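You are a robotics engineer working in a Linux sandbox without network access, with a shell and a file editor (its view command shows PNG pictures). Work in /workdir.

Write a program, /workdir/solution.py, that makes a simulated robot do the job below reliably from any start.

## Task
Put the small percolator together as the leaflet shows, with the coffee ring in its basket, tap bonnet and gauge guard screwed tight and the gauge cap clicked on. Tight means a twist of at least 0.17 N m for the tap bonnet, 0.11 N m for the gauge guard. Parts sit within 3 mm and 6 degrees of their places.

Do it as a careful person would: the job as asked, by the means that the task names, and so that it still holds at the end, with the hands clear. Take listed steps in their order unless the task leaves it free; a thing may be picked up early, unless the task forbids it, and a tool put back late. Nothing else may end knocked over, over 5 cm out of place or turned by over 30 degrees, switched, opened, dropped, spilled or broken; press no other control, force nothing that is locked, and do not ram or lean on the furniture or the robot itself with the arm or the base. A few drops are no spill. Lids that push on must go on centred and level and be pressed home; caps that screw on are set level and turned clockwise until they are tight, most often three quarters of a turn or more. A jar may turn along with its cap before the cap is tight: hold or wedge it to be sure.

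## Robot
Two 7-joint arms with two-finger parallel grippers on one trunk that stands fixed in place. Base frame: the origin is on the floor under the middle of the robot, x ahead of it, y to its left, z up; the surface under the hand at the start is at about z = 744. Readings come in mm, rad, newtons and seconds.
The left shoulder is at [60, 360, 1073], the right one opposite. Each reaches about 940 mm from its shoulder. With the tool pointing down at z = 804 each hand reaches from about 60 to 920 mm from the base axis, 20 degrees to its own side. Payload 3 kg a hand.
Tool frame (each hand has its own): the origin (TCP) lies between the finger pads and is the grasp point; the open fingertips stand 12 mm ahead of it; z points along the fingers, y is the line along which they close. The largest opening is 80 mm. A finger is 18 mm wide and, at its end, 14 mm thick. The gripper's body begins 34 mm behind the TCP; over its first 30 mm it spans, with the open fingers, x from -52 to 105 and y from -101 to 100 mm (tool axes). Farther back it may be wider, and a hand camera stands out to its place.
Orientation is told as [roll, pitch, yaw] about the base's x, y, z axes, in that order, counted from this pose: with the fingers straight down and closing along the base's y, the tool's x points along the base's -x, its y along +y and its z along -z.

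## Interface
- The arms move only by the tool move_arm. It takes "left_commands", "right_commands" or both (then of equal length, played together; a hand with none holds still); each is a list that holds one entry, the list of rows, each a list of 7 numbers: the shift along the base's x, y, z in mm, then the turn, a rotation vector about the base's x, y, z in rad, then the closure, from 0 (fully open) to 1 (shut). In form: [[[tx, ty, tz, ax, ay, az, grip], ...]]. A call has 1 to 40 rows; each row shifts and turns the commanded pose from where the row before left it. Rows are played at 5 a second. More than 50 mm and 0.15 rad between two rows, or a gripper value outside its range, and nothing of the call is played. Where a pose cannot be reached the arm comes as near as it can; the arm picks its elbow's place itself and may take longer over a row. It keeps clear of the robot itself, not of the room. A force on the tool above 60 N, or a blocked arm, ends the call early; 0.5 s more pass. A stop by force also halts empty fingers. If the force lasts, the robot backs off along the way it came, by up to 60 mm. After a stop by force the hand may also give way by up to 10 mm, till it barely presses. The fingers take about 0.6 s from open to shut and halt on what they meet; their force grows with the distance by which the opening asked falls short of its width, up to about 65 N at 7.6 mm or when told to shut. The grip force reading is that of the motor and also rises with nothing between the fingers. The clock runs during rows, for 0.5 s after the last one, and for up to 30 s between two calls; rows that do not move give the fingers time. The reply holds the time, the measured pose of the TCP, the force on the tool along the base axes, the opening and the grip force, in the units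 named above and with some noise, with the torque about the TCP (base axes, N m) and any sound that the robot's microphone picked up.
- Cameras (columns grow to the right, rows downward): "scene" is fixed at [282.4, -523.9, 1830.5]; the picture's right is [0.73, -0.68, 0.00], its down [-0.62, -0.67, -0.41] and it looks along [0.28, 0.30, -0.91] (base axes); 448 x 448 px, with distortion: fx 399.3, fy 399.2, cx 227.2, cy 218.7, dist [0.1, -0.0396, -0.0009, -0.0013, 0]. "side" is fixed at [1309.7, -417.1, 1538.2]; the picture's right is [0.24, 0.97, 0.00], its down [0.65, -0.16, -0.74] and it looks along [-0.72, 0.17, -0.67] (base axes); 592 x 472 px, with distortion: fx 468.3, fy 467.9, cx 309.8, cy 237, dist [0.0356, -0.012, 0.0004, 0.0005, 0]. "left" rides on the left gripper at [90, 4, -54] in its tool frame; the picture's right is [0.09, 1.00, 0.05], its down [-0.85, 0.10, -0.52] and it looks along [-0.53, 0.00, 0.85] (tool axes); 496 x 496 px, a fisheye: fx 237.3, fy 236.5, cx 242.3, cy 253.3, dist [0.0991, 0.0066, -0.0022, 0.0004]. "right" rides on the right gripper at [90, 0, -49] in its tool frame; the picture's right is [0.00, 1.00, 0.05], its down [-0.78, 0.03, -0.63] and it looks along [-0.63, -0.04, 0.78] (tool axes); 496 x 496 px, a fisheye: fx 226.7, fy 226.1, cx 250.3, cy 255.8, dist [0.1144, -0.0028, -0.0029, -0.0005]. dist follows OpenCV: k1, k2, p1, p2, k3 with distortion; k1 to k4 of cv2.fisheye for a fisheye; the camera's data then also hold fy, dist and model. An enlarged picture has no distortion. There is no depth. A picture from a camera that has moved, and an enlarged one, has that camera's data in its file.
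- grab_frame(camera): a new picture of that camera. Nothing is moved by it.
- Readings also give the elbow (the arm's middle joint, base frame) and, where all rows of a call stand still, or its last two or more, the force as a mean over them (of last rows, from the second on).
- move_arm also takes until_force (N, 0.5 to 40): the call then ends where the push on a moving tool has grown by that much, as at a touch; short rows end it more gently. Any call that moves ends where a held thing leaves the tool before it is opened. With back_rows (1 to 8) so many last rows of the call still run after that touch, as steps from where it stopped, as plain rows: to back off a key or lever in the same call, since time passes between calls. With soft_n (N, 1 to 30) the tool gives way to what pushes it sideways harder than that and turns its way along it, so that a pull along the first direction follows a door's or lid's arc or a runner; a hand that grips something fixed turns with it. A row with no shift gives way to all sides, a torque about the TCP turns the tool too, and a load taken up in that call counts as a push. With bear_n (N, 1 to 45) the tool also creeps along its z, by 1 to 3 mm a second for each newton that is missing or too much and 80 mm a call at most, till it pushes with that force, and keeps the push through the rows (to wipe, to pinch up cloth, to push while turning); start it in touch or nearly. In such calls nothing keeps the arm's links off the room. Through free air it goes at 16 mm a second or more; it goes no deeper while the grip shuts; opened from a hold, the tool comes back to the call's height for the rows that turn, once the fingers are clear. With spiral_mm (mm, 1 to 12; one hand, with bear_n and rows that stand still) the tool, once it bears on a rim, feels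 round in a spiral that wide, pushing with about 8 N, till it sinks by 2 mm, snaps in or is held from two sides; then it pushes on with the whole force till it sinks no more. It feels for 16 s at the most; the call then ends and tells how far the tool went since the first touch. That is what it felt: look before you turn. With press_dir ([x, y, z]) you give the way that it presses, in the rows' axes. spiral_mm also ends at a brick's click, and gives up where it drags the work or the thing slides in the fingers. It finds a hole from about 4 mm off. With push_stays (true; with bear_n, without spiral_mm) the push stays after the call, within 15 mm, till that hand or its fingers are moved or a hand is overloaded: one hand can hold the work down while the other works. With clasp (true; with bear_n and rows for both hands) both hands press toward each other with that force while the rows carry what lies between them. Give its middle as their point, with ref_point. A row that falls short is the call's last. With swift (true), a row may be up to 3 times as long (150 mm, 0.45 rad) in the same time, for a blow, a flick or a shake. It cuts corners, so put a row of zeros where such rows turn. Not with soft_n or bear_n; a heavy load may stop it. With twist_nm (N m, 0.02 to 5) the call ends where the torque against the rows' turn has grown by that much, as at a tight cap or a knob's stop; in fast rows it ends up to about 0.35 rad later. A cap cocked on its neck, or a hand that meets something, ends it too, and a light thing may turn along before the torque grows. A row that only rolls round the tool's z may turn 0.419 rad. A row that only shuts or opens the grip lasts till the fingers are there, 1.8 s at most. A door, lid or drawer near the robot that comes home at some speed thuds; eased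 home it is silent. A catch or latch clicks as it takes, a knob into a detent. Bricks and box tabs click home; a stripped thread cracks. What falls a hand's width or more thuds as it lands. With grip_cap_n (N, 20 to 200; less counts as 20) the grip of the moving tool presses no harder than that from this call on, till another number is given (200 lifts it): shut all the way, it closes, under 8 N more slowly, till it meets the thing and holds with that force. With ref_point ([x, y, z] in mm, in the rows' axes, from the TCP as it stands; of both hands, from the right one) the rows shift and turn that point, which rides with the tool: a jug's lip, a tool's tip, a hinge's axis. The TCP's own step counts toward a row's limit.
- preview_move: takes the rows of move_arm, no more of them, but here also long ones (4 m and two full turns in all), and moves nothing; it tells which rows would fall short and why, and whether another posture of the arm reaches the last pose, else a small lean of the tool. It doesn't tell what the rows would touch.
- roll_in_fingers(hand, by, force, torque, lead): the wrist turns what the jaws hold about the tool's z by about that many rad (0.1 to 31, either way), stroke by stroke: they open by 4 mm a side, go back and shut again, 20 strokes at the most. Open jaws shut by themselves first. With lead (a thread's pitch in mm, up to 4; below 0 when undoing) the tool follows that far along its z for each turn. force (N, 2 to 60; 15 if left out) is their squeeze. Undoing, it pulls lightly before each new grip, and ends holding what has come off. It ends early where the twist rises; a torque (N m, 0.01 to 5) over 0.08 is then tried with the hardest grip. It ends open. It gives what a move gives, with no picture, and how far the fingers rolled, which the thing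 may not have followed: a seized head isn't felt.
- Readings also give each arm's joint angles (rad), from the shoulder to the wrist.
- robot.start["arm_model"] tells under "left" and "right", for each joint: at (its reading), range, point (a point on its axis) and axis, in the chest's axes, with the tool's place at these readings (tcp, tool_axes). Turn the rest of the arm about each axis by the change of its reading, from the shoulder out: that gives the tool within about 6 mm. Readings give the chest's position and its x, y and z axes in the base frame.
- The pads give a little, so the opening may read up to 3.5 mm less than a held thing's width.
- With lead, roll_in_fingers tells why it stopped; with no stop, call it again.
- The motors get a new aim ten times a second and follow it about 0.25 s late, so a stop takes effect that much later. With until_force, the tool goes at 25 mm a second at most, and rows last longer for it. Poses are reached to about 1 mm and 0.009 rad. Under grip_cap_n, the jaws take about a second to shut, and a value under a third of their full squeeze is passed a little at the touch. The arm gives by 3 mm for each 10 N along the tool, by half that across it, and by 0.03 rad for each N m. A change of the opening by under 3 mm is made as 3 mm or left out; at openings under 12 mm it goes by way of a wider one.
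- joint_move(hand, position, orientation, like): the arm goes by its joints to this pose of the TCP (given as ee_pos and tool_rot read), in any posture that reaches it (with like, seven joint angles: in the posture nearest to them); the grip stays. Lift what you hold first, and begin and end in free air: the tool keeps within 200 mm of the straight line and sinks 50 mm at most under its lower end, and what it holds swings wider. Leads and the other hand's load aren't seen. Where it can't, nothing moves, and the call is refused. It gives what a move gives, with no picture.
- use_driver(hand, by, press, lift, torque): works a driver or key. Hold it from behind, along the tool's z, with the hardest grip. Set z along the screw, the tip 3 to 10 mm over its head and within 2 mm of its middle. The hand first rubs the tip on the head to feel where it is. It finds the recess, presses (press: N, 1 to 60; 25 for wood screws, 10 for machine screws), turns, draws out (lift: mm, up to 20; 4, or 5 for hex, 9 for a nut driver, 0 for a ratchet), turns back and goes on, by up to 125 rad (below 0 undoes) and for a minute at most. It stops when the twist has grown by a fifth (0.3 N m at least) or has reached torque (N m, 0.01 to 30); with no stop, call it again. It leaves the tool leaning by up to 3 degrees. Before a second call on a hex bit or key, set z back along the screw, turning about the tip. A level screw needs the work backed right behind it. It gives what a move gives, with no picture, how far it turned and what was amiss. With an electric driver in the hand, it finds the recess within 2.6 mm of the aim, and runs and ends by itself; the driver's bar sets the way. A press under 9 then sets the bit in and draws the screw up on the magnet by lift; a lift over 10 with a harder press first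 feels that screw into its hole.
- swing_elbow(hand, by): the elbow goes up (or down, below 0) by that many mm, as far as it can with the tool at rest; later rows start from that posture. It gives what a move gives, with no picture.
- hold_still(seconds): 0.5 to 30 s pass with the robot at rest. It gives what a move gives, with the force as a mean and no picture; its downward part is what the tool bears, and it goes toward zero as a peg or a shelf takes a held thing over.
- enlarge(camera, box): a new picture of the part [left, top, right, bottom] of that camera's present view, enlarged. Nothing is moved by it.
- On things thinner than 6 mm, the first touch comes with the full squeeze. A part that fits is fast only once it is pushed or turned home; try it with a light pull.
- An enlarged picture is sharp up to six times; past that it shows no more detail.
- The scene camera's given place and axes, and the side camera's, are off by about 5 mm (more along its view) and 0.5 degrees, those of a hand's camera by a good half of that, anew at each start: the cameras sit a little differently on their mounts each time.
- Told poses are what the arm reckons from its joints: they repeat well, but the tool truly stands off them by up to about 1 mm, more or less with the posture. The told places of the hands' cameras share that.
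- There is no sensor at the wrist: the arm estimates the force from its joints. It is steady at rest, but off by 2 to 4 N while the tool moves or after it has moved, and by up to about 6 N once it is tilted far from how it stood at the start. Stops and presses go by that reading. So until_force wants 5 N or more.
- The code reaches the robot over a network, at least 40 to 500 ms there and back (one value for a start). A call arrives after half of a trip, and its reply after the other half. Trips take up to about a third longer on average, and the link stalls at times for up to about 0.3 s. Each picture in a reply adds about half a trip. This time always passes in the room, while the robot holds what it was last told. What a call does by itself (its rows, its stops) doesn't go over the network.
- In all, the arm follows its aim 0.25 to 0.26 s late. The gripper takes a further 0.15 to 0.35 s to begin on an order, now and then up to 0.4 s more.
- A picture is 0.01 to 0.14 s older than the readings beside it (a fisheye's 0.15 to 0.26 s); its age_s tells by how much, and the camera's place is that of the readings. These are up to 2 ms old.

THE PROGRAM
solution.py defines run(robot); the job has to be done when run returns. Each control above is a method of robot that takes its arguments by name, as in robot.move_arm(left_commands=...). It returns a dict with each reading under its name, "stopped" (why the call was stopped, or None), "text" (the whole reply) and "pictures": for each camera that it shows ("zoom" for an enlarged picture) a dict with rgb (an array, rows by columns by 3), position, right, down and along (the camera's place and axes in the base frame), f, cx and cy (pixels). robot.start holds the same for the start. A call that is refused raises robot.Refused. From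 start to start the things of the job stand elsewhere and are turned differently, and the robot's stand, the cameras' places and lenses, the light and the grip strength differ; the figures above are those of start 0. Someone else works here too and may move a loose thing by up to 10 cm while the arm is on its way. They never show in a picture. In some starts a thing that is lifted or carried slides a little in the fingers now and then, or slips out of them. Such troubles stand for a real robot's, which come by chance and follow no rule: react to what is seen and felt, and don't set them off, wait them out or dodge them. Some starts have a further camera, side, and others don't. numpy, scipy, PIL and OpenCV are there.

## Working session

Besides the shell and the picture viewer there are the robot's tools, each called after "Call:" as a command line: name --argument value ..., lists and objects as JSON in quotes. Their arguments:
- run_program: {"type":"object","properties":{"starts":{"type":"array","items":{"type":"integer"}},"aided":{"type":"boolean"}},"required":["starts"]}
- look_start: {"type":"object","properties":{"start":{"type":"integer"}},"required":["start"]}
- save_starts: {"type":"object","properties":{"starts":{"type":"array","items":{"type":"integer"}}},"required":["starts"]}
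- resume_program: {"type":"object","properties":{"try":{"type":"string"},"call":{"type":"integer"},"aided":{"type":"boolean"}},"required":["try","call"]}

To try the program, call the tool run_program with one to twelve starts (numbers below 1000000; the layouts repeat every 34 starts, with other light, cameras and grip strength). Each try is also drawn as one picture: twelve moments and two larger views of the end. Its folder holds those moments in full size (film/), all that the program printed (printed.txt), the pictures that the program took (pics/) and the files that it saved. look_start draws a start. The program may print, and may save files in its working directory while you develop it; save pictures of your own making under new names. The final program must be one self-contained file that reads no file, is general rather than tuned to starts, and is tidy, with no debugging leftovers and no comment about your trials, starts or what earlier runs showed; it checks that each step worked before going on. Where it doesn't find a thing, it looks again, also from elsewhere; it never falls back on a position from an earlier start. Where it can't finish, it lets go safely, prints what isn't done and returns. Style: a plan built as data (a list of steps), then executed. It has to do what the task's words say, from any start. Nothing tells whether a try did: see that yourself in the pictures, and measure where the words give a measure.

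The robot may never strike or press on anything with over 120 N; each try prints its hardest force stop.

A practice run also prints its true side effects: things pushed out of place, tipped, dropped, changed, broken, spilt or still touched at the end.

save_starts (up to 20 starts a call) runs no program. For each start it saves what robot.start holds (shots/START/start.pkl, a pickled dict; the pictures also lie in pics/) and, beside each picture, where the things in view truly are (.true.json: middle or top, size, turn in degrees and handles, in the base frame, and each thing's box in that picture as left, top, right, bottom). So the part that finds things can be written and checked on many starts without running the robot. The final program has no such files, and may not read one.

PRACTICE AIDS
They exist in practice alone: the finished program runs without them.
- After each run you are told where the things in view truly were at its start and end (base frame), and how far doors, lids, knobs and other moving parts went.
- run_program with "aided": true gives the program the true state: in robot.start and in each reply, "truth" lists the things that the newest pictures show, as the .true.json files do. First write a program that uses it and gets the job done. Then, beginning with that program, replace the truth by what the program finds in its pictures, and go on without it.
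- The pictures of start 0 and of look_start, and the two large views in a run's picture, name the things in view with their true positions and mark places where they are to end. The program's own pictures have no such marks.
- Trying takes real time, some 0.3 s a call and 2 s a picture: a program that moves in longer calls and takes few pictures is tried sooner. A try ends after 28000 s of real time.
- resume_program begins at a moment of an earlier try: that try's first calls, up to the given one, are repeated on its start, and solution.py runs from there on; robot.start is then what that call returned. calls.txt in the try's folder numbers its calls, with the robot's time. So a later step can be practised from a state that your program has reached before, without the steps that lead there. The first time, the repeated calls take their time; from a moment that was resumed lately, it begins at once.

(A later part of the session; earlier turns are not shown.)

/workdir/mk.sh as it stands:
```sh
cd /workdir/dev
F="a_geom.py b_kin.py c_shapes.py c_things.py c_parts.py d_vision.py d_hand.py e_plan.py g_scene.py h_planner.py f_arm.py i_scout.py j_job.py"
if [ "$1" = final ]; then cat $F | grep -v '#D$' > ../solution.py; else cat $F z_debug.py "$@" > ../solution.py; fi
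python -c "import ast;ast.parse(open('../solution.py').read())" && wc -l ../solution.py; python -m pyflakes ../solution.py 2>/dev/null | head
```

```bash
cd /workdir && cat dev/j_job.py
```

```text
# ---------------------------------------------------------------- the job

THREAD = rad(1050)  # so far the bonnet and the guard turn freely
NUDGE = rad(7)      # by so much they are turned at a time once they go stiffly
STIFF = 0.12        # which they do from this twist on, in N m
DRAG = 0.14         # from this twist on the pot may turn along
PIVOT = 10 * UP     # about this point of it the seat cup can lean in the tap


class Job(Scout):
    def __init__(self, robot):
        super().__init__(robot)
        self.turned = dict.fromkeys(PARTS, 0.0)

    def approach(self, part):
        """Brings a hand right over the part, looking on the way; tells the move that it is to make."""
        scene, ready, sought = self.scene, None, set()
        self.unwind()
        for attempt in range(8):
            if part.name not in scene.poses and not self.find(part.name, scene.last[part.name], SHOVE + 60):
                raise DeadEnd(f"the {part.name} was not found")
            move = self.planner.move(part)
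            if not move and scene.at_seat(part, scene.poses[part.name]):
                raise DeadEnd(f"the {part.name} does not sit right and cannot be reached")
            if not move:
                scene.forget(part.name)
                raise Trouble(f"neither hand can bring the {part.name} to its place")
            hand, take = move.hand, move.take
            D.log(" plan", hand.side, "direct" if move.direct else "RELAY", np.degrees(take.angles).round(), np.degrees(move.put.angles).round(), move.cost)  #D
            if hand is ready and hand.offset(take) < 10:
                return move
            ready, planned = None, scene.cloud(part.name).mean(0)
            low = max(scene.cloud(part.name)[:, 2].max() + 32, scene.table + 80, take.p[2] + 35)
            gap = opening(part, np.arcsin(scene.poses[part.name].axis @ take.pose.R[:, 1]) * fallen(scene.poses[part.name]))
            if abs(hand.gap - gap) > 2:
                hand.open(gap)
            for height in [scene.table + CLEAR] * int(low < scene.table + CLEAR - 30) + [low]:
                self.travel(hand, take.shifted((height - take.p[2]) * UP))
                if not self.review(hand, take.p, sought):
                    break
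            else:
                hand.first_view = hand.zoom(scene.cloud(part.name))
                if not scene.refine(part.name, [hand.first_view], 4, FAINT):
                    scene.forget(part.name)
                    continue
                ready, shift = hand, scene.cloud(part.name).mean(0) - planned
                if attempt > 1 and norm(shift) < 2:
                    return replace(move, take=take.shifted(shift))
        raise Trouble(f"no hand got over the {part.name}")

    def square_up(self, hand, part, middle):
        """Turns the open hand round a ring till it faces a flat of its wall, where the fingers shut farthest.

        Held at a corner, the ring jams on the inner finger and falls askew."""
        within, yaws, gaps = hand.aim.shifted(-middle), vec(-3, -1, 1, 3) * pi / 4 / part.flats, []
        for yaw in yaws:
            hand.go(upright(middle, yaw) @ within)
            hand.shut(GRIP)
            gaps.append(hand.gap)
            hand.open(part.width + RELEASE + 2)
        hand.go(upright(middle, np.angle(-np.exp(1j * part.flats * yaws) @ gaps) / part.flats) @ within)
        hand.zoom(middle + circle(50, 0)); D.log("  FACING", (D.T.get("coffee filter ring", {}).get("yaw", np.nan) - np.degrees(hand.stance.yaw)) % 30 - 15, gaps)  #D

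    def take(self, part, move):
        """Goes down and grips the part; tells where it was seen just before."""
        hand, scene, pose = move.hand, self.scene, self.scene.poses[part.name]
        above = move.take.shifted((hand.aim.p[2] - move.take.p[2] - 8) * UP).pose
        hand.play(line(hand.aim, above, 5) + line(above, move.take.pose, 5), until_force=TOUCH)
        if hand.pose.p[2] > move.take.p[2] + 5:
            raise Trouble(f"the hand met something over the {part.name}")
        things, views = scene.things(part.name), [hand.first_view, hand.zoom(scene.cloud(part.name))]
        fit = Fitting(part.shape, pose, views, (1.5, 1.5, 1.5) + (0.03 * fallen(pose),) * 3, things).solve(2.5)
        D.fit("at", part.name, fit, pose, views[1].tool)  #D
        if scene.fit(part.name, fit.pose, views[1:], 1).match < FAINT:
            scene.forget(part.name)
            raise Trouble(f"the {part.name} was not where the hand came down")
        grasp = pose.into(move.take.pose.out(PAD * UP))[2] * UP
        miss = (move.take.p - hand.pose.p + fit.pose.out(grasp) - pose.out(grasp)) * (1, 1, 0)
        if norm(miss) > 1.5:
            hand.shift(miss, 2, until_force=TOUCH)
        if part.flats:
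            self.square_up(hand, part, fit.pose.p)
        hand.shut(GRIP)
        hand.part, hand.held = part, pinched(part, hand.pose, fit.pose)
        scene.forget(part.name)
        D.log("  shut gap", hand.gap, "miss", miss)  #D
        try:
            hand.feel() if scene.at_seat(part, pose) else hand.refit(things, 0.5)
        except Trouble:
            self.let_go(hand)
            raise
        return fit.pose

    def let_go(self, hand):
        """Opens the fingers and draws them up clear of the part; if it clings to one, they go back and open wider."""
        scene, part, pose, low = self.scene, hand.part, hand.pose @ hand.held, hand.pose
        hand.part = None
        scene.note(part.name, pose)
        clear = max(scene.cloud(part.name)[:, 2].max() + 32, low.p[2] + 25)
        for play in (RELEASE, 22, 38):
            if play > RELEASE:
                hand.go(low, 3, until_force=TOUCH)
            hand.open(part.width + play)
            hand.shift((clear - hand.aim.p[2]) * UP, 12)
            if not hand.trails(part, pose, scene.things(part.name)):
                return

    def set_down(self, hand, planned=None):
        """Sets the held part on a free spot, as near as may be to the planned stance."""
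        part, scene = hand.part, self.scene
        spots = scene.free_spots(part)
        for height in (45, 30):
            stances = self.planner.rests(hand, part, hand.held, scene.relief(), spots)
            if not stances:
                raise Trouble(f"there is no free spot for the {part.name}")
            planned = min(stances, key=lambda stance: stance.cost + (planned is not None and stance.distance(planned)))
            self.travel(hand, planned.shifted(height * UP))
            with suppress(Trouble):
                hand.refit(scene.things(), 1.5)
        hand.play(line(hand.aim, planned.shifted(5 * UP).pose, 5)
                  + line(planned.shifted(5 * UP).pose, planned.shifted(-1.5 * UP).pose, 1.3), until_force=TOUCH)
        self.let_go(hand)

    def fit_pot(self, part, views, reaches, pinned=False):
        """Finds the pot anew, most exactly at the part's seat, or if pinned just how it is turned about that.

        Tells False if it is missing from these views."""
        scene, fit = self.scene, best_of([])
        guess = scene.poses[POT].shifted((scene.table - scene.poses[POT].p[2]) / 2 * UP)
        for reach in reaches:
            doubt = (0.3, 0.3, 0.5, 0, 0, 0.01 * reach) if pinned else (0.7 * reach, 0.7 * reach, 1.0, 0, 0, 0.005 * reach)
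            fit = Fitting(SHAPES[POT], guess, views, doubt, scene.things(POT), scene.seat(part, part.entry)).solve(reach)
            D.fit("pot", POT, fit, scene.poses[POT], views[-1].tool, part.seat + part.entry * UP)  #D
            near = norm(fit.pose.out(part.seat) - guess.out(part.seat)) < 2.5
            if fit.match > (FAINT if near else 0.42) and (near or fit.sight > 0.1):
                scene.note(POT, fit.pose)
                return True
        return fit.sight < 0.1

    def mouth(self, part, views):
        """Where the part enters what it goes onto."""
        scene = self.scene
        if part.onto == POT:
            return scene.seat(part, part.entry).p
        onto, pose = PARTS[part.onto], scene.poses[part.onto]
        doubt = (2, 2, 0.8, 0.004, 0.004, 0) if onto.thread else (0.6, 0.6, 0.8, 0.012, 0.012, 0)
        fit = Fitting(onto.shape, pose, views, doubt, scene.things(onto.name), pose).solve(4)
        D.fit("onto", onto.name, fit, pose, views[-1].tool, (part.entry - onto.home) * UP)  #D
        if fit.match > FAINT:
            scene.note_with_pot(onto.name, fit.pose) if onto.thread else scene.note(onto.name, fit.pose)
        elif onto.thread:
            raise PotGone(f"the {onto.name} is not where it was")
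        return scene.poses[onto.name].out((part.entry - onto.home) * UP)

    def hover(self, hand):
        """The stance in which the held part hangs over its seat, and how far it can go down from there."""
        part = hand.part
        puts = self.planner.puts(hand, part, hand.held, self.planner.room(part))
        for put in sorted(puts, key=lambda put: put.cost + min(2, hand.offset(put) / 20) + hand.offset(put) / 900):
            depth = self.scene.seat(part, part.entry + HOVER).p[2] - (put.pose @ hand.held).p[2]
            hover = put.shifted(depth * UP)
            if hand.offset(hover) < 10 or self.way(hand, hand.stance, hover):
                return hover, depth
        raise Trouble(f"the {part.name} cannot reach its place as it lies in the fingers")

    def line_up(self, hand):
        """Holds the part over its seat and looks at both; tells where it enters and how low its foot can go."""
        part, scene, wide = hand.part, self.scene, hand.part.shape.radius > 40
        hover, _ = self.hover(hand)
        steps = [(part.shape.radius + 8) * level(hover.yaw + swing) for swing in (0, 0.6, -0.6, 1.2, -1.2) if wide]
        asides = [hover.shifted(step + 42 * UP) for step in steps]
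        self.travel(hand, next((aside for aside in asides if self.planner.fits(hand, aside)), hover.shifted(42 * UP)))
        around = scene.seat(part, part.entry).out(np.r_[circle(24, 0), circle(24, -40)])
        hand.refit(scene.things(), 1.2)
        views = [hand.past_part(view) for view in (hand.frame(), hand.zoom(around, 60 * wide + 5))]
        if not self.fit_pot(part, views, (4, 10, 25)):
            raise PotGone("the pot is not where it was")
        hover, depth = self.hover(hand)
        self.travel(hand, hover)
        near = hand.zoom(np.r_[around, (hand.pose @ hand.held).out(part.shape.cloud)], 20 * wide + 4)
        hand.refit(scene.things(), 0.8, near)
        views = views[not wide:] + [hand.past_part(near)]
        self.fit_pot(part, views, (2,))
        mouth = self.mouth(part, views)
        return mouth, mouth[2] + HOVER - depth

    def lower(self, hand, mouth, floor):
        """Lowers the held part upright through the mouth; tells the height of its foot in the pot."""
        part, scene = hand.part, self.scene
        base = mouth[2] - part.entry
        floor += np.interp(floor - base - part.rest, (0.4, 0.6, 8), (-2.5, 0, 1))
        R = attitude(vec(hand.stance.yaw, *righting(hand.held)))
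        centre = scene.seat(part, 0).p if part.onto == "pump stem" else mouth
        heights = [mouth[2] + HOVER] * 2
        while heights[-1] > floor:
            slow = heights[-1] > mouth[2] - 22 or heights[-1] < max(floor, base + part.inside * part.push) + 12
            heights.append(max(floor, heights[-1] - (1.5 if slow else 5)))
        shares = np.interp(heights, (mouth[2] - 45, mouth[2] - 15), (1, 0))
        poses = [Pose(vec(*(mouth + share * (centre - mouth))[:2], height) - R @ hand.held.p, R)
                 for share, height in zip(shares, heights)]
        hand.play(line(hand.aim, poses[0], 3) + poses[1:], until_force=TOUCH)
        D.log("  lowered to", (hand.pose @ hand.held).p[2] - base, "floor", floor - base, "off", ((hand.pose @ hand.held).p - mouth)[:2], "F", hand.reading("ft_force"))  #D
        hand.refit(scene.things(), 0.6)
        D.truly(part)  #D
        return (hand.pose @ hand.held).p[2] - base

    def twist_in(self, hand):
        """Works the held part home by turning it to and fro; a straight push would tip the pot."""
        part, foot, (low, high) = hand.part, (hand.pose @ hand.held).p, self.planner.leeway(hand)
        depth, within = foot[2] - self.scene.seat(part, part.home - 3).p[2], hand.aim.shifted(-foot)
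        yaws = np.r_[span(0, high, 0.135), span(high, low, 0.135), span(low, 0, 0.135)][1:]
        count = ceil(depth / (4.4 * (high - low))) * len(yaws)
        hand.play([upright(foot - depth * min(1, k / count) * UP, yaws[k % len(yaws)]) @ within
                   for k in range(count + len(yaws))], until_force=13)
        D.log("  twisted", (hand.pose @ hand.held).out(32 * UP), "to", (hand.pose @ hand.held).p[2] - self.scene.poses[POT].p[2], "F", hand.reading("ft_force"), "gap", hand.gap); hand.zoom((hand.pose @ hand.held).out(part.shape.cloud), 20); D.truly(part)  #D

    def press(self, hand):
        """Presses the held part, harder as long as it is not home, till it sinks no more."""
        part, force, before = hand.part, 18, np.inf
        for _ in range(7):
            hand.bear(force, grip_cap_n=2.4 * force)
            short = (hand.pose @ hand.held).p[2] - self.scene.seat(part, part.home).p[2]
            D.log("  pressed", force, "short", short, "F", hand.reading("ft_force"), "gap", hand.gap)  #D
            if short < 2.5 and before - short < 0.8:
                break
            before, force = short, min(force + 9 * (short > 0.5 or force < 20), 51)
        hand.bear(5)
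        D.log("  eased short", (hand.pose @ hand.held).p[2] - self.scene.seat(part, part.home).p[2], "F", hand.reading("ft_force"))  #D

    def press_top(self, hand, part):
        """Presses on a part's top with the shut fingertips, harder and harder unless it clicks; in a grip it would slide."""
        top, R = self.scene.poses[part.name].out(part.shape.height * UP), hand.aim.R
        tip = R @ vec(np.clip(-80 * R[2, 0], -8.8, 8.8), 0, 12)
        hand.open(0)
        over = Pose(top - tip + 8 * UP, R)
        hand.play(line(hand.aim, over, 5) + line(over, over.shifted(-15 * UP), 1.3), until_force=TOUCH)
        for force in (18, 32, 45) + (51,) * part.click:
            hand.bear(force)
            D.log("  pressed", force, "short", *(hand.pose.p + tip - self.scene.seat(part, part.home + part.shape.height).p)[[2, 0, 1]].round(1).tolist(), "F", hand.reading("ft_force"))  #D
            if hand.clicked:
                break
        hand.bear(5)
        hand.shift(22 * UP, 8)
        hand.open(part.width + RELEASE)

    @contextmanager
    def pot_held(self, hand, poses):
        """Has the other hand hold the pot down by the lid's knob while this one takes these poses; tells whether it does."""
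        other, way, held = self.other(hand), None, False
        try:
            with suppress(Trouble):
                for hold in self.planner.holds(hand)([*map(stance_of, poses)])[:6]:
                    self.park(other)
                    way = self.way(other, other.stance, hold)
                    if way and apart(bulk(other.chain, way), bulk(hand.chain, [hand.stance])).min() > 40:
                        D.log("  HOLD", other.side, np.degrees(hold.angles), apart(bulk(other.chain, way), bulk(hand.chain, [hand.stance])).min())  #D
                        other.open(0)
                        other.follow(way)
                        other.shift(-18 * UP, 1.3, until_force=TOUCH)
                        other.bear(36, push_stays=True)
                        D.log("  holds", other.pose.p - hold.p, other.reading("ft_force"))  #D
                        held = other.reading("ft_force")[2] > 25
                        break
            yield held
        finally:
            if way:
                other.shift(50 * UP, 5)
                self.park(other)

    def seat(self, hand, seen=None):
        """Lets go of a part that has found its way in, and brings it home if it takes a push.

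        A rubber part that was seen to lean is righted first."""
        part, pose = hand.part, hand.pose @ hand.held
        if part.soft:
            with self.pot_held(hand, [hand.aim]) as held:
                hand.shut(FIRM_GRIP)
                if seen:
                    hand.go(Pose(seen.out(PIVOT), turn(np.cross(pose.axis, UP))) @ hand.aim.shifted(-pose.out(PIVOT)), 0.7)
                self.press(hand) if held else self.twist_in(hand)
        self.let_go(hand)
        if part.push and not part.soft:
            self.press_top(hand, part)

    def insert(self, hand):
        part = hand.part
        for peck in ((0, 0), (-1.1, 0), (1.1, 0), (0, -0.9), (0, 0.9), (-2.2, 0), (2.2, 0)):
            mouth, floor = self.line_up(hand)
            height = self.lower(hand, upright(mouth, hand.stance.yaw).out(vec(*peck, 0)), floor)
            if height < part.inside:
                return self.seat(hand)
            D.log("  BLOCKED", height)  #D
            hand.shift((part.entry + HOVER - height) * UP, 6)
        raise Trouble(f"the {part.name} did not go in")

    def inspect(self, hand, part, height):
        """Looks from where the hand is, and in doubt from higher up, whether the part sits at this height."""
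        scene, shape, views = self.scene, part.shape, []
        doubt = (3 if part.slack > 3 else 0.6,) * 2 + (0.6 if part.flats else 2.5,)
        for rise in (0, 45):
            if rise:
                hand.shift(rise * UP)
            cloud = scene.seat(part, height).out(np.r_[shape.cloud, circle(22, -40), circle(22, part.entry - height)])
            views += [hand.zoom(cloud)] + ([hand.frame()] if part.seat is AXIS else [])
            scene.note(part.name, scene.seat(part, height))
            if part.onto != "gauge guard":
                self.fit_pot(part, views, (2,))
            seat = scene.seat(part, height)
            fit = best_of(Fitting(shape, seat @ upright(lift * UP, 2 * pi * k / shape.spins), views,
                                  doubt + (0.015, 0.015, 0.4 * (shape.spins > 1)), scene.things(part.name)).solve(4)
                          for lift in span(0, (part.entry - height) * bool(rise), 9) for k in range(shape.spins))
            off = seat.into(fit.pose.out(shape.middle)) - shape.middle
            off[2] = max(off[2], off[2] / 3)  # a part cannot sink below its seat
            D.fit("inspect", part.name, fit, seat); D.log("  off", off, np.degrees(fit.pose.lean)); D.truly(part)  #D
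            if fit.match > (FAINT if rise else 0.42) and norm(off) < (part.slack if rise else 2.8) and fit.pose.lean < rad(5.5):
                scene.note(part.name, fit.pose)
                if part.flats and norm(off) > 4.5:
                    print(f"Not quite done: the {part.name} lies {norm(off):.0f} mm off its place, out of the fingers' reach.")
                return True
        if fit.match > SEEN:
            scene.note(part.name, fit.pose)
        else:
            scene.forget(part.name)
        return False

    def recover(self):
        """Gets both hands empty and up into free air."""
        for hand in self.hands:
            if part := hand.part:
                self.scene.last[part.name] = hand.pose.p
                hand.play([hand.aim] * 3)
                if hand.gap < EMPTY:
                    hand.part = None
                elif self.scene.depth(part, hand.pose @ hand.held) < part.inside:
                    self.let_go(hand)
            if hand.aim.p[2] < self.scene.table + HIGH - 40:
                hand.shift(40 * UP, 10)
            if hand.part:
                self.set_down(hand)

    def back_off(self):
        """Leaves the stances in which something went wrong, and shuns them from now on."""
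        self.planner.failed += [hand.stance for hand in self.hands]
        with suppress(Trouble):
            self.recover()
            self.unwind()

    def fit(self, name):
        """Takes a part to its seat, trying anew till it is seen to sit there."""
        part, scene, reason, tries = PARTS[name], self.scene, "it did not sit right", 0
        self.planner.failed.clear()
        for hand in self.hands:
            hand.clicked = False
        for _ in range(10):
            try:
                self.recover() if any(hand.part for hand in self.hands) else None
                move = self.approach(part)
                hand, wedged = move.hand, scene.wedged(part)
                seen = self.take(part, move)
                if wedged:
                    self.seat(hand, seen)
                else:
                    hand.follow([hand.stance.shifted(height * UP) for height in (4, 10, 18, 30)])
                    if not move.direct:
                        self.set_down(hand, move.put)
                        continue
                    self.insert(hand)
                tries += 1
                if self.inspect(hand, part, part.rest) and (
                        any(hand.clicked for hand in self.hands) if part.click
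                        else not part.push or tries > 2 or scene.depth(part) < part.home + 1.8):
                    return scene.seated.append(name)
                D.log("  NOT SEATED")  #D
            except DeadEnd:
                raise
            except Trouble as trouble:
                reason = trouble
                D.log("  TROUBLE", trouble)  #D
                self.back_off()
                if isinstance(trouble, PotGone):
                    self.find_pot([], SHOVE)
        raise DeadEnd(reason)

    def plumb(self, name):
        """Looks from above whether a part that can lean in its seat stands straight, and straightens it if not."""
        part, scene, tried = PARTS[name], self.scene, []
        for limit in np.radians([3, 4, 5, 5.5]):
            views = [self.visit(scene.poses[name].p, CLEAR + 50, tried).zoom(scene.cloud(name), 12)]
            self.fit_pot(part, views, (3,))
            seat = scene.seat(part, part.home)
            fit = Fitting(part.shape, seat, views, (0.2, 0.2, 0.4, 0.06, 0.06, 0), scene.things(name), seat.shifted(PIVOT)).solve(4)
            D.fit("plumb", name, fit, seat); D.truly(part)  #D
            if fit.match > FAINT:
                scene.note(name, fit.pose)
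                if fit.pose.lean < limit:
                    return
                with suppress(Trouble):
                    move = self.approach(part)
                    self.seat(move.hand, self.take(part, move))
                self.recover()
                scene.note(name, seat)
                tried.clear()
        print(f"Not quite done: the {name} is not seen to stand straight.")

    def centre(self, hand, part, views, swung=False):
        """Looks where a part on its thread stands now; the pot has gone with it, and may have swung round it."""
        scene, pose, spins = self.scene, self.scene.poses[part.name], part.shape.spins
        views.append(hand.zoom(scene.cloud(part.name)))
        fit = best_of(Fitting(part.shape, upright(pose.p, 2 * pi * k / spins), views[-2:], (2, 2, 1, 0, 0, 0.3 * (spins > 1)),
                              scene.things(part.name)).solve(4) for k in range(spins))
        D.fit("centre", part.name, fit, pose, hand.pose, part.bite * UP); D.truly(part)  #D
        if fit.match < FAINT:
            raise Trouble(f"the {part.name} is not seen on its thread")
        scene.note_with_pot(part.name, fit.pose)
        if swung or norm((fit.pose.p - pose.p)[:2]) > 1.2:
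            self.fit_pot(part, [hand.frame()], (12,), pinned=True)
            scene.note(part.name, fit.pose)

    @contextmanager
    def engaged(self, part, firm=False, hold=False):
        """Has an open hand round a part on its thread; tells the hand, its pose by the angle turned, and the greatest angle."""
        scene, views, clear = self.scene, [], (part.shape.height - part.bite + 25) * UP
        self.unwind()
        hand, stance, sweep = self.planner.sweep(part, firm, hold)
        within = scene.seat(part, part.home).inverse() @ stance.pose

        def arc(angle):
            return Pose(scene.poses[part.name].p, scene.poses[POT].R) @ upright(AXIS, -angle) @ within

        hand.open(part.width + part.play - 2)
        self.travel(hand, stance_of(arc(0).shifted(clear)))
        self.centre(hand, part, views, firm)
        hand.go(arc(0), 5, until_force=TOUCH)
        if hand.pose.p[2] > arc(0).p[2] + 5:
            raise Trouble(f"the hand did not get down round the {part.name}")
        self.centre(hand, part, views, firm)
        yield hand, arc, sweep
        hand.shift(clear, 12)
        self.centre(hand, part, [], True)

    def stroke(self, hand, part, poses, grip):
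        """Grips a part, turns it through the poses and lets go; tells the twist that it bore, and the push aside."""
        hand.shut(grip, poses[1:] + poses[-1:] * 2)
        twist, push, gripped = hand.reading("ft_torque"), hand.reading("ft_force"), hand.gap > part.width - 5
        hand.open(part.width + part.play - 2)
        self.turned[part.name] += gripped * norm(rotvec(poses[-1].R @ poses[0].R.T))
        D.log("  stroke", round(np.degrees(norm(rotvec(poses[-1].R @ poses[0].R.T)))), "grip", grip, "F", push - hand.reading("ft_force"), "T", twist[2], "twist", gripped * (twist - hand.reading("ft_torque"))[2])  #D
        return gripped * (twist - hand.reading("ft_torque"))[2], norm((push - hand.reading("ft_force"))[:2])

    def run_down(self, part):
        """Turns a part by long and light strokes till its thread is nearly used up, or till it goes stiffly."""
        with self.engaged(part) as (hand, arc, sweep):
            stiff = 0
            for count in range(ceil(THREAD / sweep) + 12):
                angle = NUDGE if stiff else min(sweep, THREAD - self.turned[part.name])
                twist, push = self.stroke(hand, part, [*map(arc, span(0, angle, 0.14))], LIGHT_GRIP)
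                stiff, look, views = (stiff + 1) * (twist > STIFF), count % 3 == 0 or push > 3, []
                if stiff > 2 or self.turned[part.name] > THREAD - NUDGE:
                    break
                if look:
                    self.centre(hand, part, views)
                hand.play(line(hand.aim, arc(angle), 5) + [*map(arc, span(angle, 0, 0.145)[1:])])
                if look:
                    self.centre(hand, part, views)
                    hand.go(arc(0))

    def tighten(self, part, twist):
        """Turns a part by short and firm strokes, with the pot held where it might turn along too soon; tells the hand.

        It is tight once it has twice borne well over this twist, or has borne that and dragged the pot round."""
        scene, squeeze, felt, hold = self.scene, 620, [0.0], twist > DRAG
        with (self.engaged(part, True, hold) as (hand, arc, sweep),
              self.pot_held(hand, [arc(0), arc(sweep)]) if hold else nullcontext() as held):
            pot = scene.poses[POT]
            for _ in range(20 + ceil(max(0, THREAD - self.turned[part.name]) / sweep)):
                angle = NUDGE if felt[-1] > STIFF else sweep
                felt.append(self.stroke(hand, part, [*map(arc, span(0, angle, 0.05))], squeeze / part.width)[0])
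                self.centre(hand, part, [], not held)
                swung = heading(pot.R[:, 0] @ scene.poses[POT].R) > rad(4)
                if sorted(felt)[-2] > twist + 0.1 or felt[-1] > twist + 0.35 or swung and max(felt) > twist:
                    return hand
                if norm(scene.poses[POT].p - pot.p) > 22:
                    break
                squeeze = min(squeeze + 110 * (0.1 < felt[-1] < twist + 0.13 or len(felt) > 5), 1150)
                hand.play(line(hand.aim, arc(angle), 5) + [*map(arc, span(angle, 0, 0.145)[1:])])
            print(f"Not quite done: the {part.name} was not felt to be tight.")
        return hand

    def screw(self, name, twist):
        """Screws a part tight, and makes sure that it sits at its place then."""
        part, reason = PARTS[name], "it did not screw down"
        self.planner.failed.clear()
        for _ in range(4):
            try:
                if self.turned[name] < THREAD - NUDGE:
                    self.run_down(part)
                if self.inspect(self.tighten(part, twist), part, part.home):
                    return
            except Trouble as trouble:
                reason = trouble
                D.log("  TROUBLE", trouble)  #D
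                self.back_off()
            self.scene.note(name, self.scene.seat(part, np.interp(self.turned[name], (0, THREAD), (part.rest, part.home))))
            with suppress(Trouble):
                self.find_pot([], 40)
        raise DeadEnd(reason)

    def withdraw(self):
        """Lets go safely and takes both hands clear."""
        with suppress(Trouble):
            self.recover()
        for hand in self.hands:
            with suppress(Trouble):
                self.park(hand)


PLAN = [
    ("survey",),
    ("fit", "pump stem"),
    ("fit", "stem spring"),
    ("fit", "basket"),
    ("fit", "coffee ring"),
    ("fit", "spreader plate"),
    ("fit", "lid"),
    ("fit", "seat cup"),
    ("plumb", "seat cup"),
    ("fit", "tap spring"),
    ("fit", "bonnet"),
    ("screw", "bonnet", 0.17),
    ("fit", "gauge guard"),
    ("screw", "gauge guard", 0.11),
    ("fit", "sight tube"),
    ("fit", "gauge cap"),
]


def run(robot):
    robot = D.wrap(robot)  #D
    job = Job(robot)
    for index, (action, *details) in enumerate(PLAN):
        try:
            D.log("STEP", action, *details); D.dump(job, PLAN[index])  #D
            getattr(job, action)(*details)
        except Trouble as trouble:
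            print(f"Stopped: {trouble}. Not done: " + ", ".join(" ".join(step[:2]) for step in PLAN[index:]))
            break
    job.withdraw()
```

```bash
cd /workdir && cat dev/i_scout.py dev/g_scene.py
```

```text
# ---------------------------------------------------------------- getting about and looking

ROSETTE = [AXIS, *level(np.arange(6) * pi / 3)]


class Scout:
    """Moves the hands about and keeps the scene up to date."""

    def __init__(self, robot):
        self.robot, self.scene, self.hunches = robot, Scene(TABLE), {name: [] for name in PARTS}
        self.hands = [Hand(robot, side) for side in ("left", "right")]
        self.planner = Planner(self.hands, self.scene)

    def other(self, hand):
        return self.hands[hand is self.hands[0]]

    def berth(self, hand):
        """Where a hand waits out of the way."""
        bearing = 0.85 * np.sign(hand.chain.shoulder[1])
        return Stance(vec(*(hand.chain.shoulder + 400 * level(bearing))[:2], self.scene.table + HIGH), bearing)

    def way(self, hand, start, goal):
        load = load_of(hand.part, hand.held) if hand.part else finger_points(hand.gap, hand.gap)
        return route(hand.chain, self.scene.relief(), start, goal, load)

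    def travel(self, hand, goal):
        way = [goal] if hand.offset(goal) < 10 else self.way(hand, hand.stance, goal)
        if not way:
            via = replace(self.berth(hand), yaw=0.0).shifted(vec(150, -hand.chain.shoulder[1], 0))
            legs = self.way(hand, hand.stance, via), self.way(hand, via, goal)
            if not all(legs):
                raise Trouble(f"the {hand.side} hand has no free way")
            way = legs[0] + legs[1]
        if min((stance.p[1] - self.other(hand).aim.p[1]) * np.sign(hand.chain.shoulder[1]) for stance in way) < 430:
            self.park(self.other(hand))
        D.log("  travel", hand.side, goal.p, np.degrees(goal.angles).round())  #D
        hand.follow(way)

    def park(self, hand):
        if hand.offset(self.berth(hand)) > 30:
            way = self.way(hand, hand.stance, self.berth(hand))
            if not way:
                raise Trouble(f"the {hand.side} hand has no free way")
            hand.follow(way)

    def unwind(self):
        """Takes an arm whose shoulder has swung over back to its usual posture, high up and far from the work."""
        for hand in self.hands:
            if abs(hand.joints[0, 2]) > 1.3 and not hand.part:
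                berth = self.berth(hand).shifted(80 * UP)
                with suppress(Trouble):
                    self.park(hand)
                with suppress(Trouble):
                    self.park(self.other(hand))
                    hand.follow([hand.stance.shifted((berth.p[2] - hand.aim.p[2]) * UP)])
                    hand.repose(berth)

    def visit(self, point, height, tried):
        """Takes a hand to where it sees the point from a new side."""
        hand, stance = self.planner.lookout(vec(*point[:2], self.scene.table), height, tried)
        self.travel(hand, stance)
        tried.append(hand.pose.out(hand.bracket.p))
        return hand

    def survey(self):
        """Finds the pot, the trays, the leaflet and all parts."""
        scene, tried = self.scene, []
        for hand in self.hands:
            calibrated = hand.calibrate()
            if hand.aim.p[2] < TABLE + HIGH or not calibrated:
                hand.shift(max(TABLE + HIGH - hand.aim.p[2], 30) * UP)
            calibrated or hand.calibrate()
        views = [hand.frame() for hand in self.hands]
        views += [View(picture) for name, picture in self.robot.start["pictures"].items() if name in ("scene", "side")]
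        for point in ((600, 200), (600, -400), (750, -100), None):
            if scene.sketch(views):
                break
            if not point:
                raise Trouble("the pot, the trays and the leaflet were not all found")
            views.append(self.visit(point, HIGH, tried).frame())
        D.scene(scene)  #D
        pot = [hand.zoom(scene.cloud(POT), 20) for hand in self.hands]
        scene.level(pot, [scene.poses[POT]])
        for index, tray in enumerate(TRAYS):
            hand = self.visit(scene.poses[tray].p, HIGH, [])
            pot.append(hand.zoom(scene.cloud(POT)))
            sure = scene.level(pot, [scene.poses[POT]])
            frame = hand.frame()
            for name in (tray, "leaflet"):
                scene.refine(name, [frame], 10)
            self.search(hand, [name for name in PARTS if PARTS[name].tray == index], scene.poses[tray].p, 300, frame)
            tried.append(frame.eye)
        if not sure:
            self.find_pot(pot, 20)
        for name in PARTS:
            if name not in scene.poses and not self.find(name, scene.poses[TRAYS[PARTS[name].tray]].p, 300, tried):
                raise Trouble(f"the {name} was not found")
        scene.turn_trays()
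        D.scene(scene)  #D

    def find_pot(self, views, radius):
        """Seeks the pot within this radius from one side after another, till its place and its turn are sure."""
        scene, last, tried = self.scene, self.scene.poses[POT], [view.eye for view in views]
        for _ in range(4):
            views = views[-1:] + [self.visit(last.p, HIGH + 30, tried).zoom(last.out(SHAPES[POT].cloud), radius)]
            places = last.p + lattice(*[span(-radius, radius, 8)] * 2, [0])
            if scene.level(views, scan(POT_BODY, places, [ORIGIN], views, 7, 2)) and len(views) > 1:
                return
        raise DeadEnd("the pot with its tap and gauge was not found")

    def examine(self, hand, name, pose, reach=4):
        view = hand.zoom(pose.out(SHAPES[name].cloud), reach + 6)
        fit = self.scene.fit(name, pose, [view], reach, spin=True)
        D.fit("examine", name, fit, pose)  #D
        return replace(fit, match=fit.match * (1 - self.scene.overhang(name, fit.pose, view)))

    def spot(self, hand, name, areas):
        """Seeks a part in these (view, middle, radius); notes it if an enlarged view bears it out, or else as a hunch."""
        scene, best, pose = self.scene, SEEN, None
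        unlikely = 0.0 if PARTS[name].tippy or name in scene.last else 0.12
        for rests, handicap in ((STANDING, 0.0), (SHAPES[name].lying, unlikely)):
            if rests and best < SURE:
                fits = [scene.fit(name, guess, [view], 5) for view, middle, radius in areas
                        for guess in scene.guesses(name, [view], middle, radius, rests, 5 if len(areas) == 1 else 2)]
                for fit in sorted(fits, key=lambda fit: -fit.likeness(0.75))[:3]:
                    if fit.likeness(0.75) > 0.15 and fit.sight > 0.4 and best < SURE:
                        fit = self.examine(hand, name, fit.pose)
                        score = fit.evidence() - handicap
                        if score > best:
                            best, pose = score, fit.pose
                        elif score > LIKELY:
                            self.hunches[name].append((score, fit.pose))
        if pose:
            scene.note(name, pose)

    def search(self, hand, names, middle, radius, frame=None):
        """Seeks these parts in a circle from where the hand is: first all of it at once, then piece by piece."""
        middle, names = vec(*middle[:2], self.scene.table), sorted(names, key=lambda name: -SHAPES[name].size)
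        pieces = [(middle + 0.7 * radius * way, 0.5 * radius) for way in ROSETTE]
        for circles in [[(middle, radius)]] + [pieces] * (radius > 200):
            names = [name for name in names if name not in self.scene.poses]
            areas = [(frame or hand.frame() if size > 200 else hand.zoom(at + circle(size, 20), 20), at, size)
                     for at, size in circles if names]
            for name in names:
                self.spot(hand, name, areas)

    def rummage(self, name, near):
        """Seeks a lost part in views from two sides at once, since it may lie askew on or in something."""
        scene, tried, views = self.scene, [], []
        middles = [vec(*near[:2], scene.table) + 190 * way for way in ROSETTE]
        for _ in range(2):
            hand = self.visit(near, HIGH + 30, tried)
            views.append([hand.zoom(middle + np.r_[circle(140, 0), circle(110, 130)]) for middle in middles])
        for middle, *pair in zip(middles, *views):
            fit = scene.perched(name, pair, middle, 125)
            D.fit("perched", name, fit, fit.pose)  #D
            if fit.evidence() > SEEN:
                return scene.note(name, fit.pose)
            self.hunches[name] += [(fit.evidence(), fit.pose)] * int(fit.evidence() > FAINT)

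    def find(self, name, near, radius, tried=()):
        """Seeks a part from one place after another, first around the given point; at last it follows its best hunches."""
        tried, scene = list(tried), self.scene
        around = sorted((scene.poses[thing].p for thing in (POT, *TRAYS)), key=lambda point: norm(point - near))
        D.log("FIND", name, near, radius)  #D
        for count, (middle, size, height) in enumerate([(near, radius, CLEAR + 50), (near, 300, HIGH), (near, radius, CLEAR + 50)]
                                                       + [(point, 350, HIGH) for point in around]):
            with suppress(OutOfReach):
                missing = [other for other in PARTS if other not in scene.poses]
                self.search(self.visit(middle, height, tried), missing, middle, size)
                if count == 2 and name in scene.last and name not in scene.poses:
                    self.rummage(name, near)
            if name in scene.poses:
                return True
        fits, hunches, middle = [], self.hunches[name], SHAPES[name].middle
        while hunches and len(fits) < 3:
            _, pose = max(hunches, key=lambda hunch: hunch[0])
            hunches[:] = [hunch for hunch in hunches if norm(hunch[1].out(middle) - pose.out(middle)) > 15]
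            with suppress(OutOfReach):
                fits.append(self.examine(self.visit(pose.out(middle), pose.p[2] - scene.table + CLEAR, []), name, pose))
        fit = best_of(fits, 0.35)
        if fit.likeness(0.35) > LIKELY:
            scene.note(name, fit.pose)
        return name in scene.poses

    def review(self, hand, point, sought):
        """Checks what stands around a point and seeks, once, what is gone; tells whether all was in its place."""
        frame, scene = hand.frame(), self.scene
        before = {name: pose for name, pose in scene.loose().items() if name not in sought}
        for tray in TRAYS:
            if norm((scene.poses[tray].p - point)[:2]) < 260:
                scene.refine(tray, [frame], 3)
        for name, pose in before.items():
            fit = scene.fit(name, pose, [frame], 3) if norm((pose.p - point)[:2]) < 260 else best_of([])
            if fit.sight > 0.6 and (fit.likeness(0.75) < SEEN or norm(fit.pose.p - pose.p) > 4):
                D.fit("suspect", name, fit, pose)  #D
                fit = self.examine(hand, name, pose)
                if fit.match > SEEN:
                    scene.note(name, fit.pose)
                elif fit.match < FAINT and fit.sight > 0.5:
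                    scene.forget(name)
                    sought.add(name)
        for name, pose in before.items():
            self.search(hand, [name], pose.p, SHOVE)
        for name, pose in before.items():
            name in scene.poses or self.find(name, pose.p, SHOVE, [frame.eye])
        return (norm(hand.pose.p - frame.tool.p) < 2
                and all(name in scene.poses and norm(scene.poses[name].p - pose.p) < 6 for name, pose in before.items()))


# ---------------------------------------------------------------- what stands where

TABLE = 740.0  # the table's rough height, till it is measured
SHOVE = 120.0  # how far someone else may have moved a part


class Scene:
    """The poses of the things as last seen, the parts that sit in the pot, and where missing ones last were."""

    def __init__(self, table):
        self.table, self.poses, self.seated, self.last = table, {}, [], {}

    def loose(self):
        return {name: pose for name, pose in self.poses.items() if name in PARTS and name not in self.seated}

    def cloud(self, name):
        return self.poses[name].out(SHAPES[name].cloud)

    def forget(self, name):
        self.last[name] = self.poses.pop(name).p

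    def things(self, *without):
        return [(SHAPES[name], pose) for name, pose in self.poses.items() if name not in without]

    def relief(self, *without):
        return Relief(self.table, [pose.out(shape.cloud) for shape, pose in self.things(*without)])

    def note(self, name, pose):
        """Parts that sit in the pot go with it."""
        for part in self.seated if name == POT else ():
            self.poses[part] = pose @ self.poses[POT].inverse() @ self.poses[part]
        self.poses[name] = pose

    def note_with_pot(self, name, pose):
        """Notes a part that is fast on the pot, and so tells where the pot stands."""
        self.note(POT, self.poses[POT].shifted((pose.p - self.seat(PARTS[name], 0).p) * (1, 1, 0)))
        self.note(name, pose)

    def seat(self, part, height):
        return self.poses[POT] @ Pose(part.seat + height * UP)

    def at_seat(self, part, pose):
        return norm(self.seat(part, 0).into(pose.p)[:2]) < 12 and pose.p[2] > self.table + 50

    def depth(self, part, pose=None):
        """The height of a part's foot in the pot, if it is at its seat."""
        pose = pose or self.poses[part.name]
        return pose.p[2] - self.poses[POT].p[2] if self.at_seat(part, pose) else np.inf

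    def wedged(self, part):
        return part.push and part.name in self.poses and self.depth(part) < part.inside

    def off_trays(self, points):
        """How far each point lies outside the nearest tray."""
        return np.min([np.full(len(points), np.inf)] + [np.abs(self.poses[name].into(points)[:, :2]).max(1) - 138
                                                        for name in TRAYS if name in self.poses], 0)

    def off_table(self, points):
        """How far each point lies beyond where the table is sure to be: under the trays, between and behind them."""
        left, right = (self.poses[name].p for name in TRAYS)
        aside, near, _ = upright((left + right) / 2, heading(left - right)).into(points).T
        return np.maximum(near - 160, np.abs(aside) - norm(left - right) / 2 - 220)

    def overhang(self, name, pose, view):
        """The share of the ground all round a part that seems to be no table; its edge and the floor can look like one."""
        cloud, ways = pose.out(SHAPES[name].cloud) * (1, 1, 0), level(np.arange(24) * pi / 12)
        ring = cloud[(cloud @ ways.T).argmax(0)] + 9 * ways + self.table * UP
        ring = ring[view.shows(ring + 2 * UP, [*self.things(name), (SHAPES[name], pose)]) & (self.off_trays(ring) > 16)]
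        if len(ring) < 3:
            return 0.0
        red, _, blue = np.log(cv2.remap(view.rgb, view.project(ring[None]), None, cv2.INTER_LINEAR)[0].T + 8.0)
        pale = red - blue < max(0.05, 0.6 * np.percentile(red - blue, 85))
        return np.sum(pale & (self.off_table(ring) > 0)) / (len(ring) + 4)

    def ground(self, middle, radius, step):
        """Points on the table and the trays' floors."""
        points = lattice(*[span(-radius, radius, step)] * 2, [0])
        points = points[norm(points) <= radius] + vec(*middle[:2], self.table)
        return points + np.multiply.outer(self.off_trays(points) < 0, TRAY_FLOOR * UP)

    def free_spots(self, part):
        """The roomiest spots on the trays and between them, at some distance from each other."""
        ends = [self.poses[name].p for name in TRAYS]
        points = self.ground(np.mean(ends, 0), 650, 12)
        off, between = self.off_trays(points), cKDTree(along(*ends, 10)).query(points)[0] < 110
        points = points[(off < -part.shape.radius - 20) | (off > part.shape.radius + 15) & between]
        others = np.concatenate([pose.out(shape.cloud[::5]) for shape, pose in self.things(part.name)])
        others = others[others[:, 2] > self.table + TRAY_FLOOR + 3]
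        tall = others[others[:, 2] > self.table + 35]
        room = np.minimum(cKDTree(others[:, :2]).query(points[:, :2])[0] - part.shape.radius,
                          cKDTree(tall[:, :2]).query(points[:, :2])[0] / 3)
        spots, least = [], 0.4 * room.max()
        while len(spots) < 8 and room.max() >= least:
            spots.append(points[room.argmax()])
            room[norm(points - spots[-1]) < 70] = -np.inf
        return np.array(spots)

    def fit(self, name, guess, views, reach, spin=False):
        """Fits a thing that rests on the table or a tray."""
        shape = SHAPES[name]
        if guess.lean > 0.3:
            doubt, turns = (reach, reach, 1.5, 0.08, 0.08, 0.15), 1
        else:
            tip, swing = 0.04 * (guess.lean > 0.06), 0.3 if shape.spins > 1 else reach / 150 * (len(shape.pieces) > 1)
            doubt, turns = (reach, reach, 0.8 * (name not in TRAYS), tip, tip, swing), shape.spins if spin else 1
        return best_of(Fitting(shape, guess @ upright(AXIS, 2 * pi * k / turns), views, doubt, self.things(name)).solve(reach)
                       for k in range(turns))

    def refine(self, name, views, reach, least=SEEN):
        """Notes a better pose for a known thing if these views show it; tells whether they do."""
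        fit = self.fit(name, self.poses[name], views, reach, spin=True)
        D.fit("refine", name, fit, self.poses[name])  #D
        if fit.match > least:
            self.note(name, fit.pose)
        return fit.match > least

    def level(self, views, near):
        """Fits the pot near one of these poses, and by the empty pot the table's height; tells if its turn is sure."""
        empty = not self.seated
        body = best_of(Fitting(POT_BODY, pose, views, (8, 8, 8 * empty, 0, 0, 0)).solve(10) for pose in near)
        turns = [upright(AXIS, yaw) for yaw in span(0, 2 * pi, 0.04)]
        turned = max((Fitting(POT_FITTINGS, guess, views, (2, 2, 2 * empty, 0, 0, 0.04)).solve(4)
                      for guess in scan(POT_FITTINGS, body.pose.p[None], turns, views, 2, 6)),
                     key=lambda fit: (fit.match - 0.12) * fit.count)
        fit = Fitting(SHAPES[POT], turned.pose, views, (3, 3, 3 * empty, 0, 0, 0.02)).solve(3)
        D.fit("level %.2f %d" % (turned.match, turned.count), POT, fit, fit.pose, None, TAP)  #D
        if fit.match > 0.15:
            self.table = fit.pose.p[2]
            self.note(POT, fit.pose)
            for name in {*TRAYS, "leaflet"} & set(self.poses):
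                self.poses[name] = self.poses[name].shifted((self.table - self.poses[name].p[2]) * UP)
        return turned.match > FAINT and turned.count > 300

    def sketch(self, views):
        """Roughly finds the pot, the trays at its sides and the leaflet behind; tells whether all are known."""
        self.level(views, scan(POT_BODY, self.ground(vec(650, -100), 520, 8), [ORIGIN], views, 7, 3))
        for name, beside, way in ((TRAYS[0], POT, (-50, 300)), (TRAYS[1], POT, (-80, -300)), ("leaflet", TRAYS[0], (260, 0))):
            if beside in self.poses:
                guesses = self.guesses(name, views, self.poses[beside].p[:2] + way, 280, STANDING, 4)
                fit = best_of((self.fit(name, guess, views, 13) for guess in guesses), 1)
                D.fit("sketch", name, fit, fit.pose)  #D
                if fit.likeness(1) > 0.22:
                    self.note(name, fit.pose)
        return {POT, *TRAYS, "leaflet"} <= set(self.poses)

    def turn_trays(self):
        """A tray's outline is the same four ways round; the part in its first holder tells which it is."""
        for tray, part in zip(TRAYS, ("pump stem", "gauge guard")):
            holder = SHAPES[tray].pieces[-2].at.p
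            self.poses[tray] = min((self.poses[tray] @ upright(AXIS, k * pi / 2) for k in range(4)),
                                   key=lambda pose: norm(pose.out(holder) - self.poses[part].p))

    def guesses(self, name, views, middle, radius, rests, count):
        """Where in this circle the thing may be, by these views."""
        shape = SHAPES[name]
        step = 0.75 * np.sqrt(shape.size)
        places = self.ground(middle, radius, step)
        if shape.size > 100:
            places[:, 2] = self.table
        poses = []
        for lean, roll in np.radians(rests):
            axes = turn(vec(0, lean, 0)) @ turn(roll * UP)
            foot = -axes @ shape.middle * (1, 1, 0) - (shape.cloud @ axes[2]).min() * UP if lean else AXIS
            yaws = np.arange(0, 2 * pi, 1.6 * step / shape.size) if lean else shape.yaws
            poses += [upright(AXIS, yaw) @ Pose(foot, axes) for yaw in yaws]
        if shape.size < 100:
            places = places[(self.relief(name, *TRAYS).lack(places[:, None], 6, 0) < 0.5) & (self.off_table(places) < 75)]
            places = places[views[0].shows(places + poses[0].out(shape.middle), self.things(name, *TRAYS))]
        return scan(shape, places, poses, views, 0.6 * step, count)

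    def perched(self, name, views, middle, radius):
        """Fits a part that has fallen into this circle; it may lie at any slant, and on or in other things."""
        shape, relief, things = SHAPES[name], self.relief(name), self.things(name)
        step, bare = 0.75 * np.sqrt(shape.size), [view.without(things) for view in views]
        places, swing, hull = self.ground(middle, radius, step), 2 * step / shape.size, shape.cloud[::ceil(len(shape.cloud) / 80)]
        rests = [Pose(AXIS, turn(lean * level(yaw))) @ Pose(-shape.middle) for lean in span(0, 1.9 if shape.lying else 0.7, swing)
                 for yaw in span(0, 2 * pi, swing / (sin(lean) + 1e-3))[1:]]
        lifts = vec(*(relief.lack(places[:, None] + rest.out(hull), 2, 0) for rest in rests))
        fits = [Fitting(shape, guess, bare, (5, 5, 8, 0.12, 0.12, 0.12), things).solve(8)
                for guess in scan(shape, places + lifts[..., None] * UP, rests, bare, 0.6 * step, 12)]
        return Fitting(shape, max(fits, key=Fit.evidence).pose, views, (2, 2, 3, 0.05, 0.05, 0.05), things).solve(3)
```

```bash
cd /workdir && sh mk.sh x7.py && tail -5 solution.py && grep -n "def run\|def _run" solution.py && cat dev/z_debug.py | tail -20
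```

```text
2451 ../solution.py
            t = D.T.get(TRUE[details[0]])
            D.log("FAILED", details[0], trouble, t and (t["centre"], t["tilt"])); broken.add(id(PARTS[details[0]].seat))
            job.back_off(); job.scene.poses.setdefault(details[0], Pose(vec(1200, 900, 0)))
        if D.calls > 1100: break
    job.withdraw()
2243:    def run_down(self, part):
2330:def run(robot):
2414:def run(robot):
2437:def _run(robot):
    def truly(s, part):
        W = world_of(s.T)
        if part.name in W and POT in W:
            t = s.T[TRUE[part.name]]; s.log("   TRUE", W[POT].into(W[part.name].p) - part.seat, "tilt", t["tilt"], "yaw", t["yaw"], "pot", W[POT].p, s.T["small percolator"]["yaw"])
    def scene(s, scene):
        W = world_of(s.T); s.log("SCENE table", scene.table, *["%s %s" % (n, np.round(p.p - W[n].p, 1) if n in W else np.round(p.p)) for n, p in scene.poses.items()])
D = Debug()
NAMES = {id(v): k for k, v in SHAPES.items()}
_solve = Fitting.solve
def solve(self, reach):
    fit = _solve(self, reach)
    D.raw[id(fit)] = fit, (flat(self.about @ self.within), [(getattr(v, "id", None), [(NAMES[id(a)], flat(b)) for a, b in v.covers[1:]]) for v in self.views], self.doubt,
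                      [(NAMES[id(a)], flat(b)) for a, b in self.things], flat(self.about), reach)
    return fit
Fitting.solve = solve
_run = run
def run(robot):
    try: _run(robot)
    except Exception: print(traceback.format_exc()[-900:]); D.log(traceback.format_exc())
    D.log("END"); pickle.dump((D.views, D.fits), open("debug.pkl", "wb")); pickle.dump(D.states, open("states.pkl", "wb"))
```

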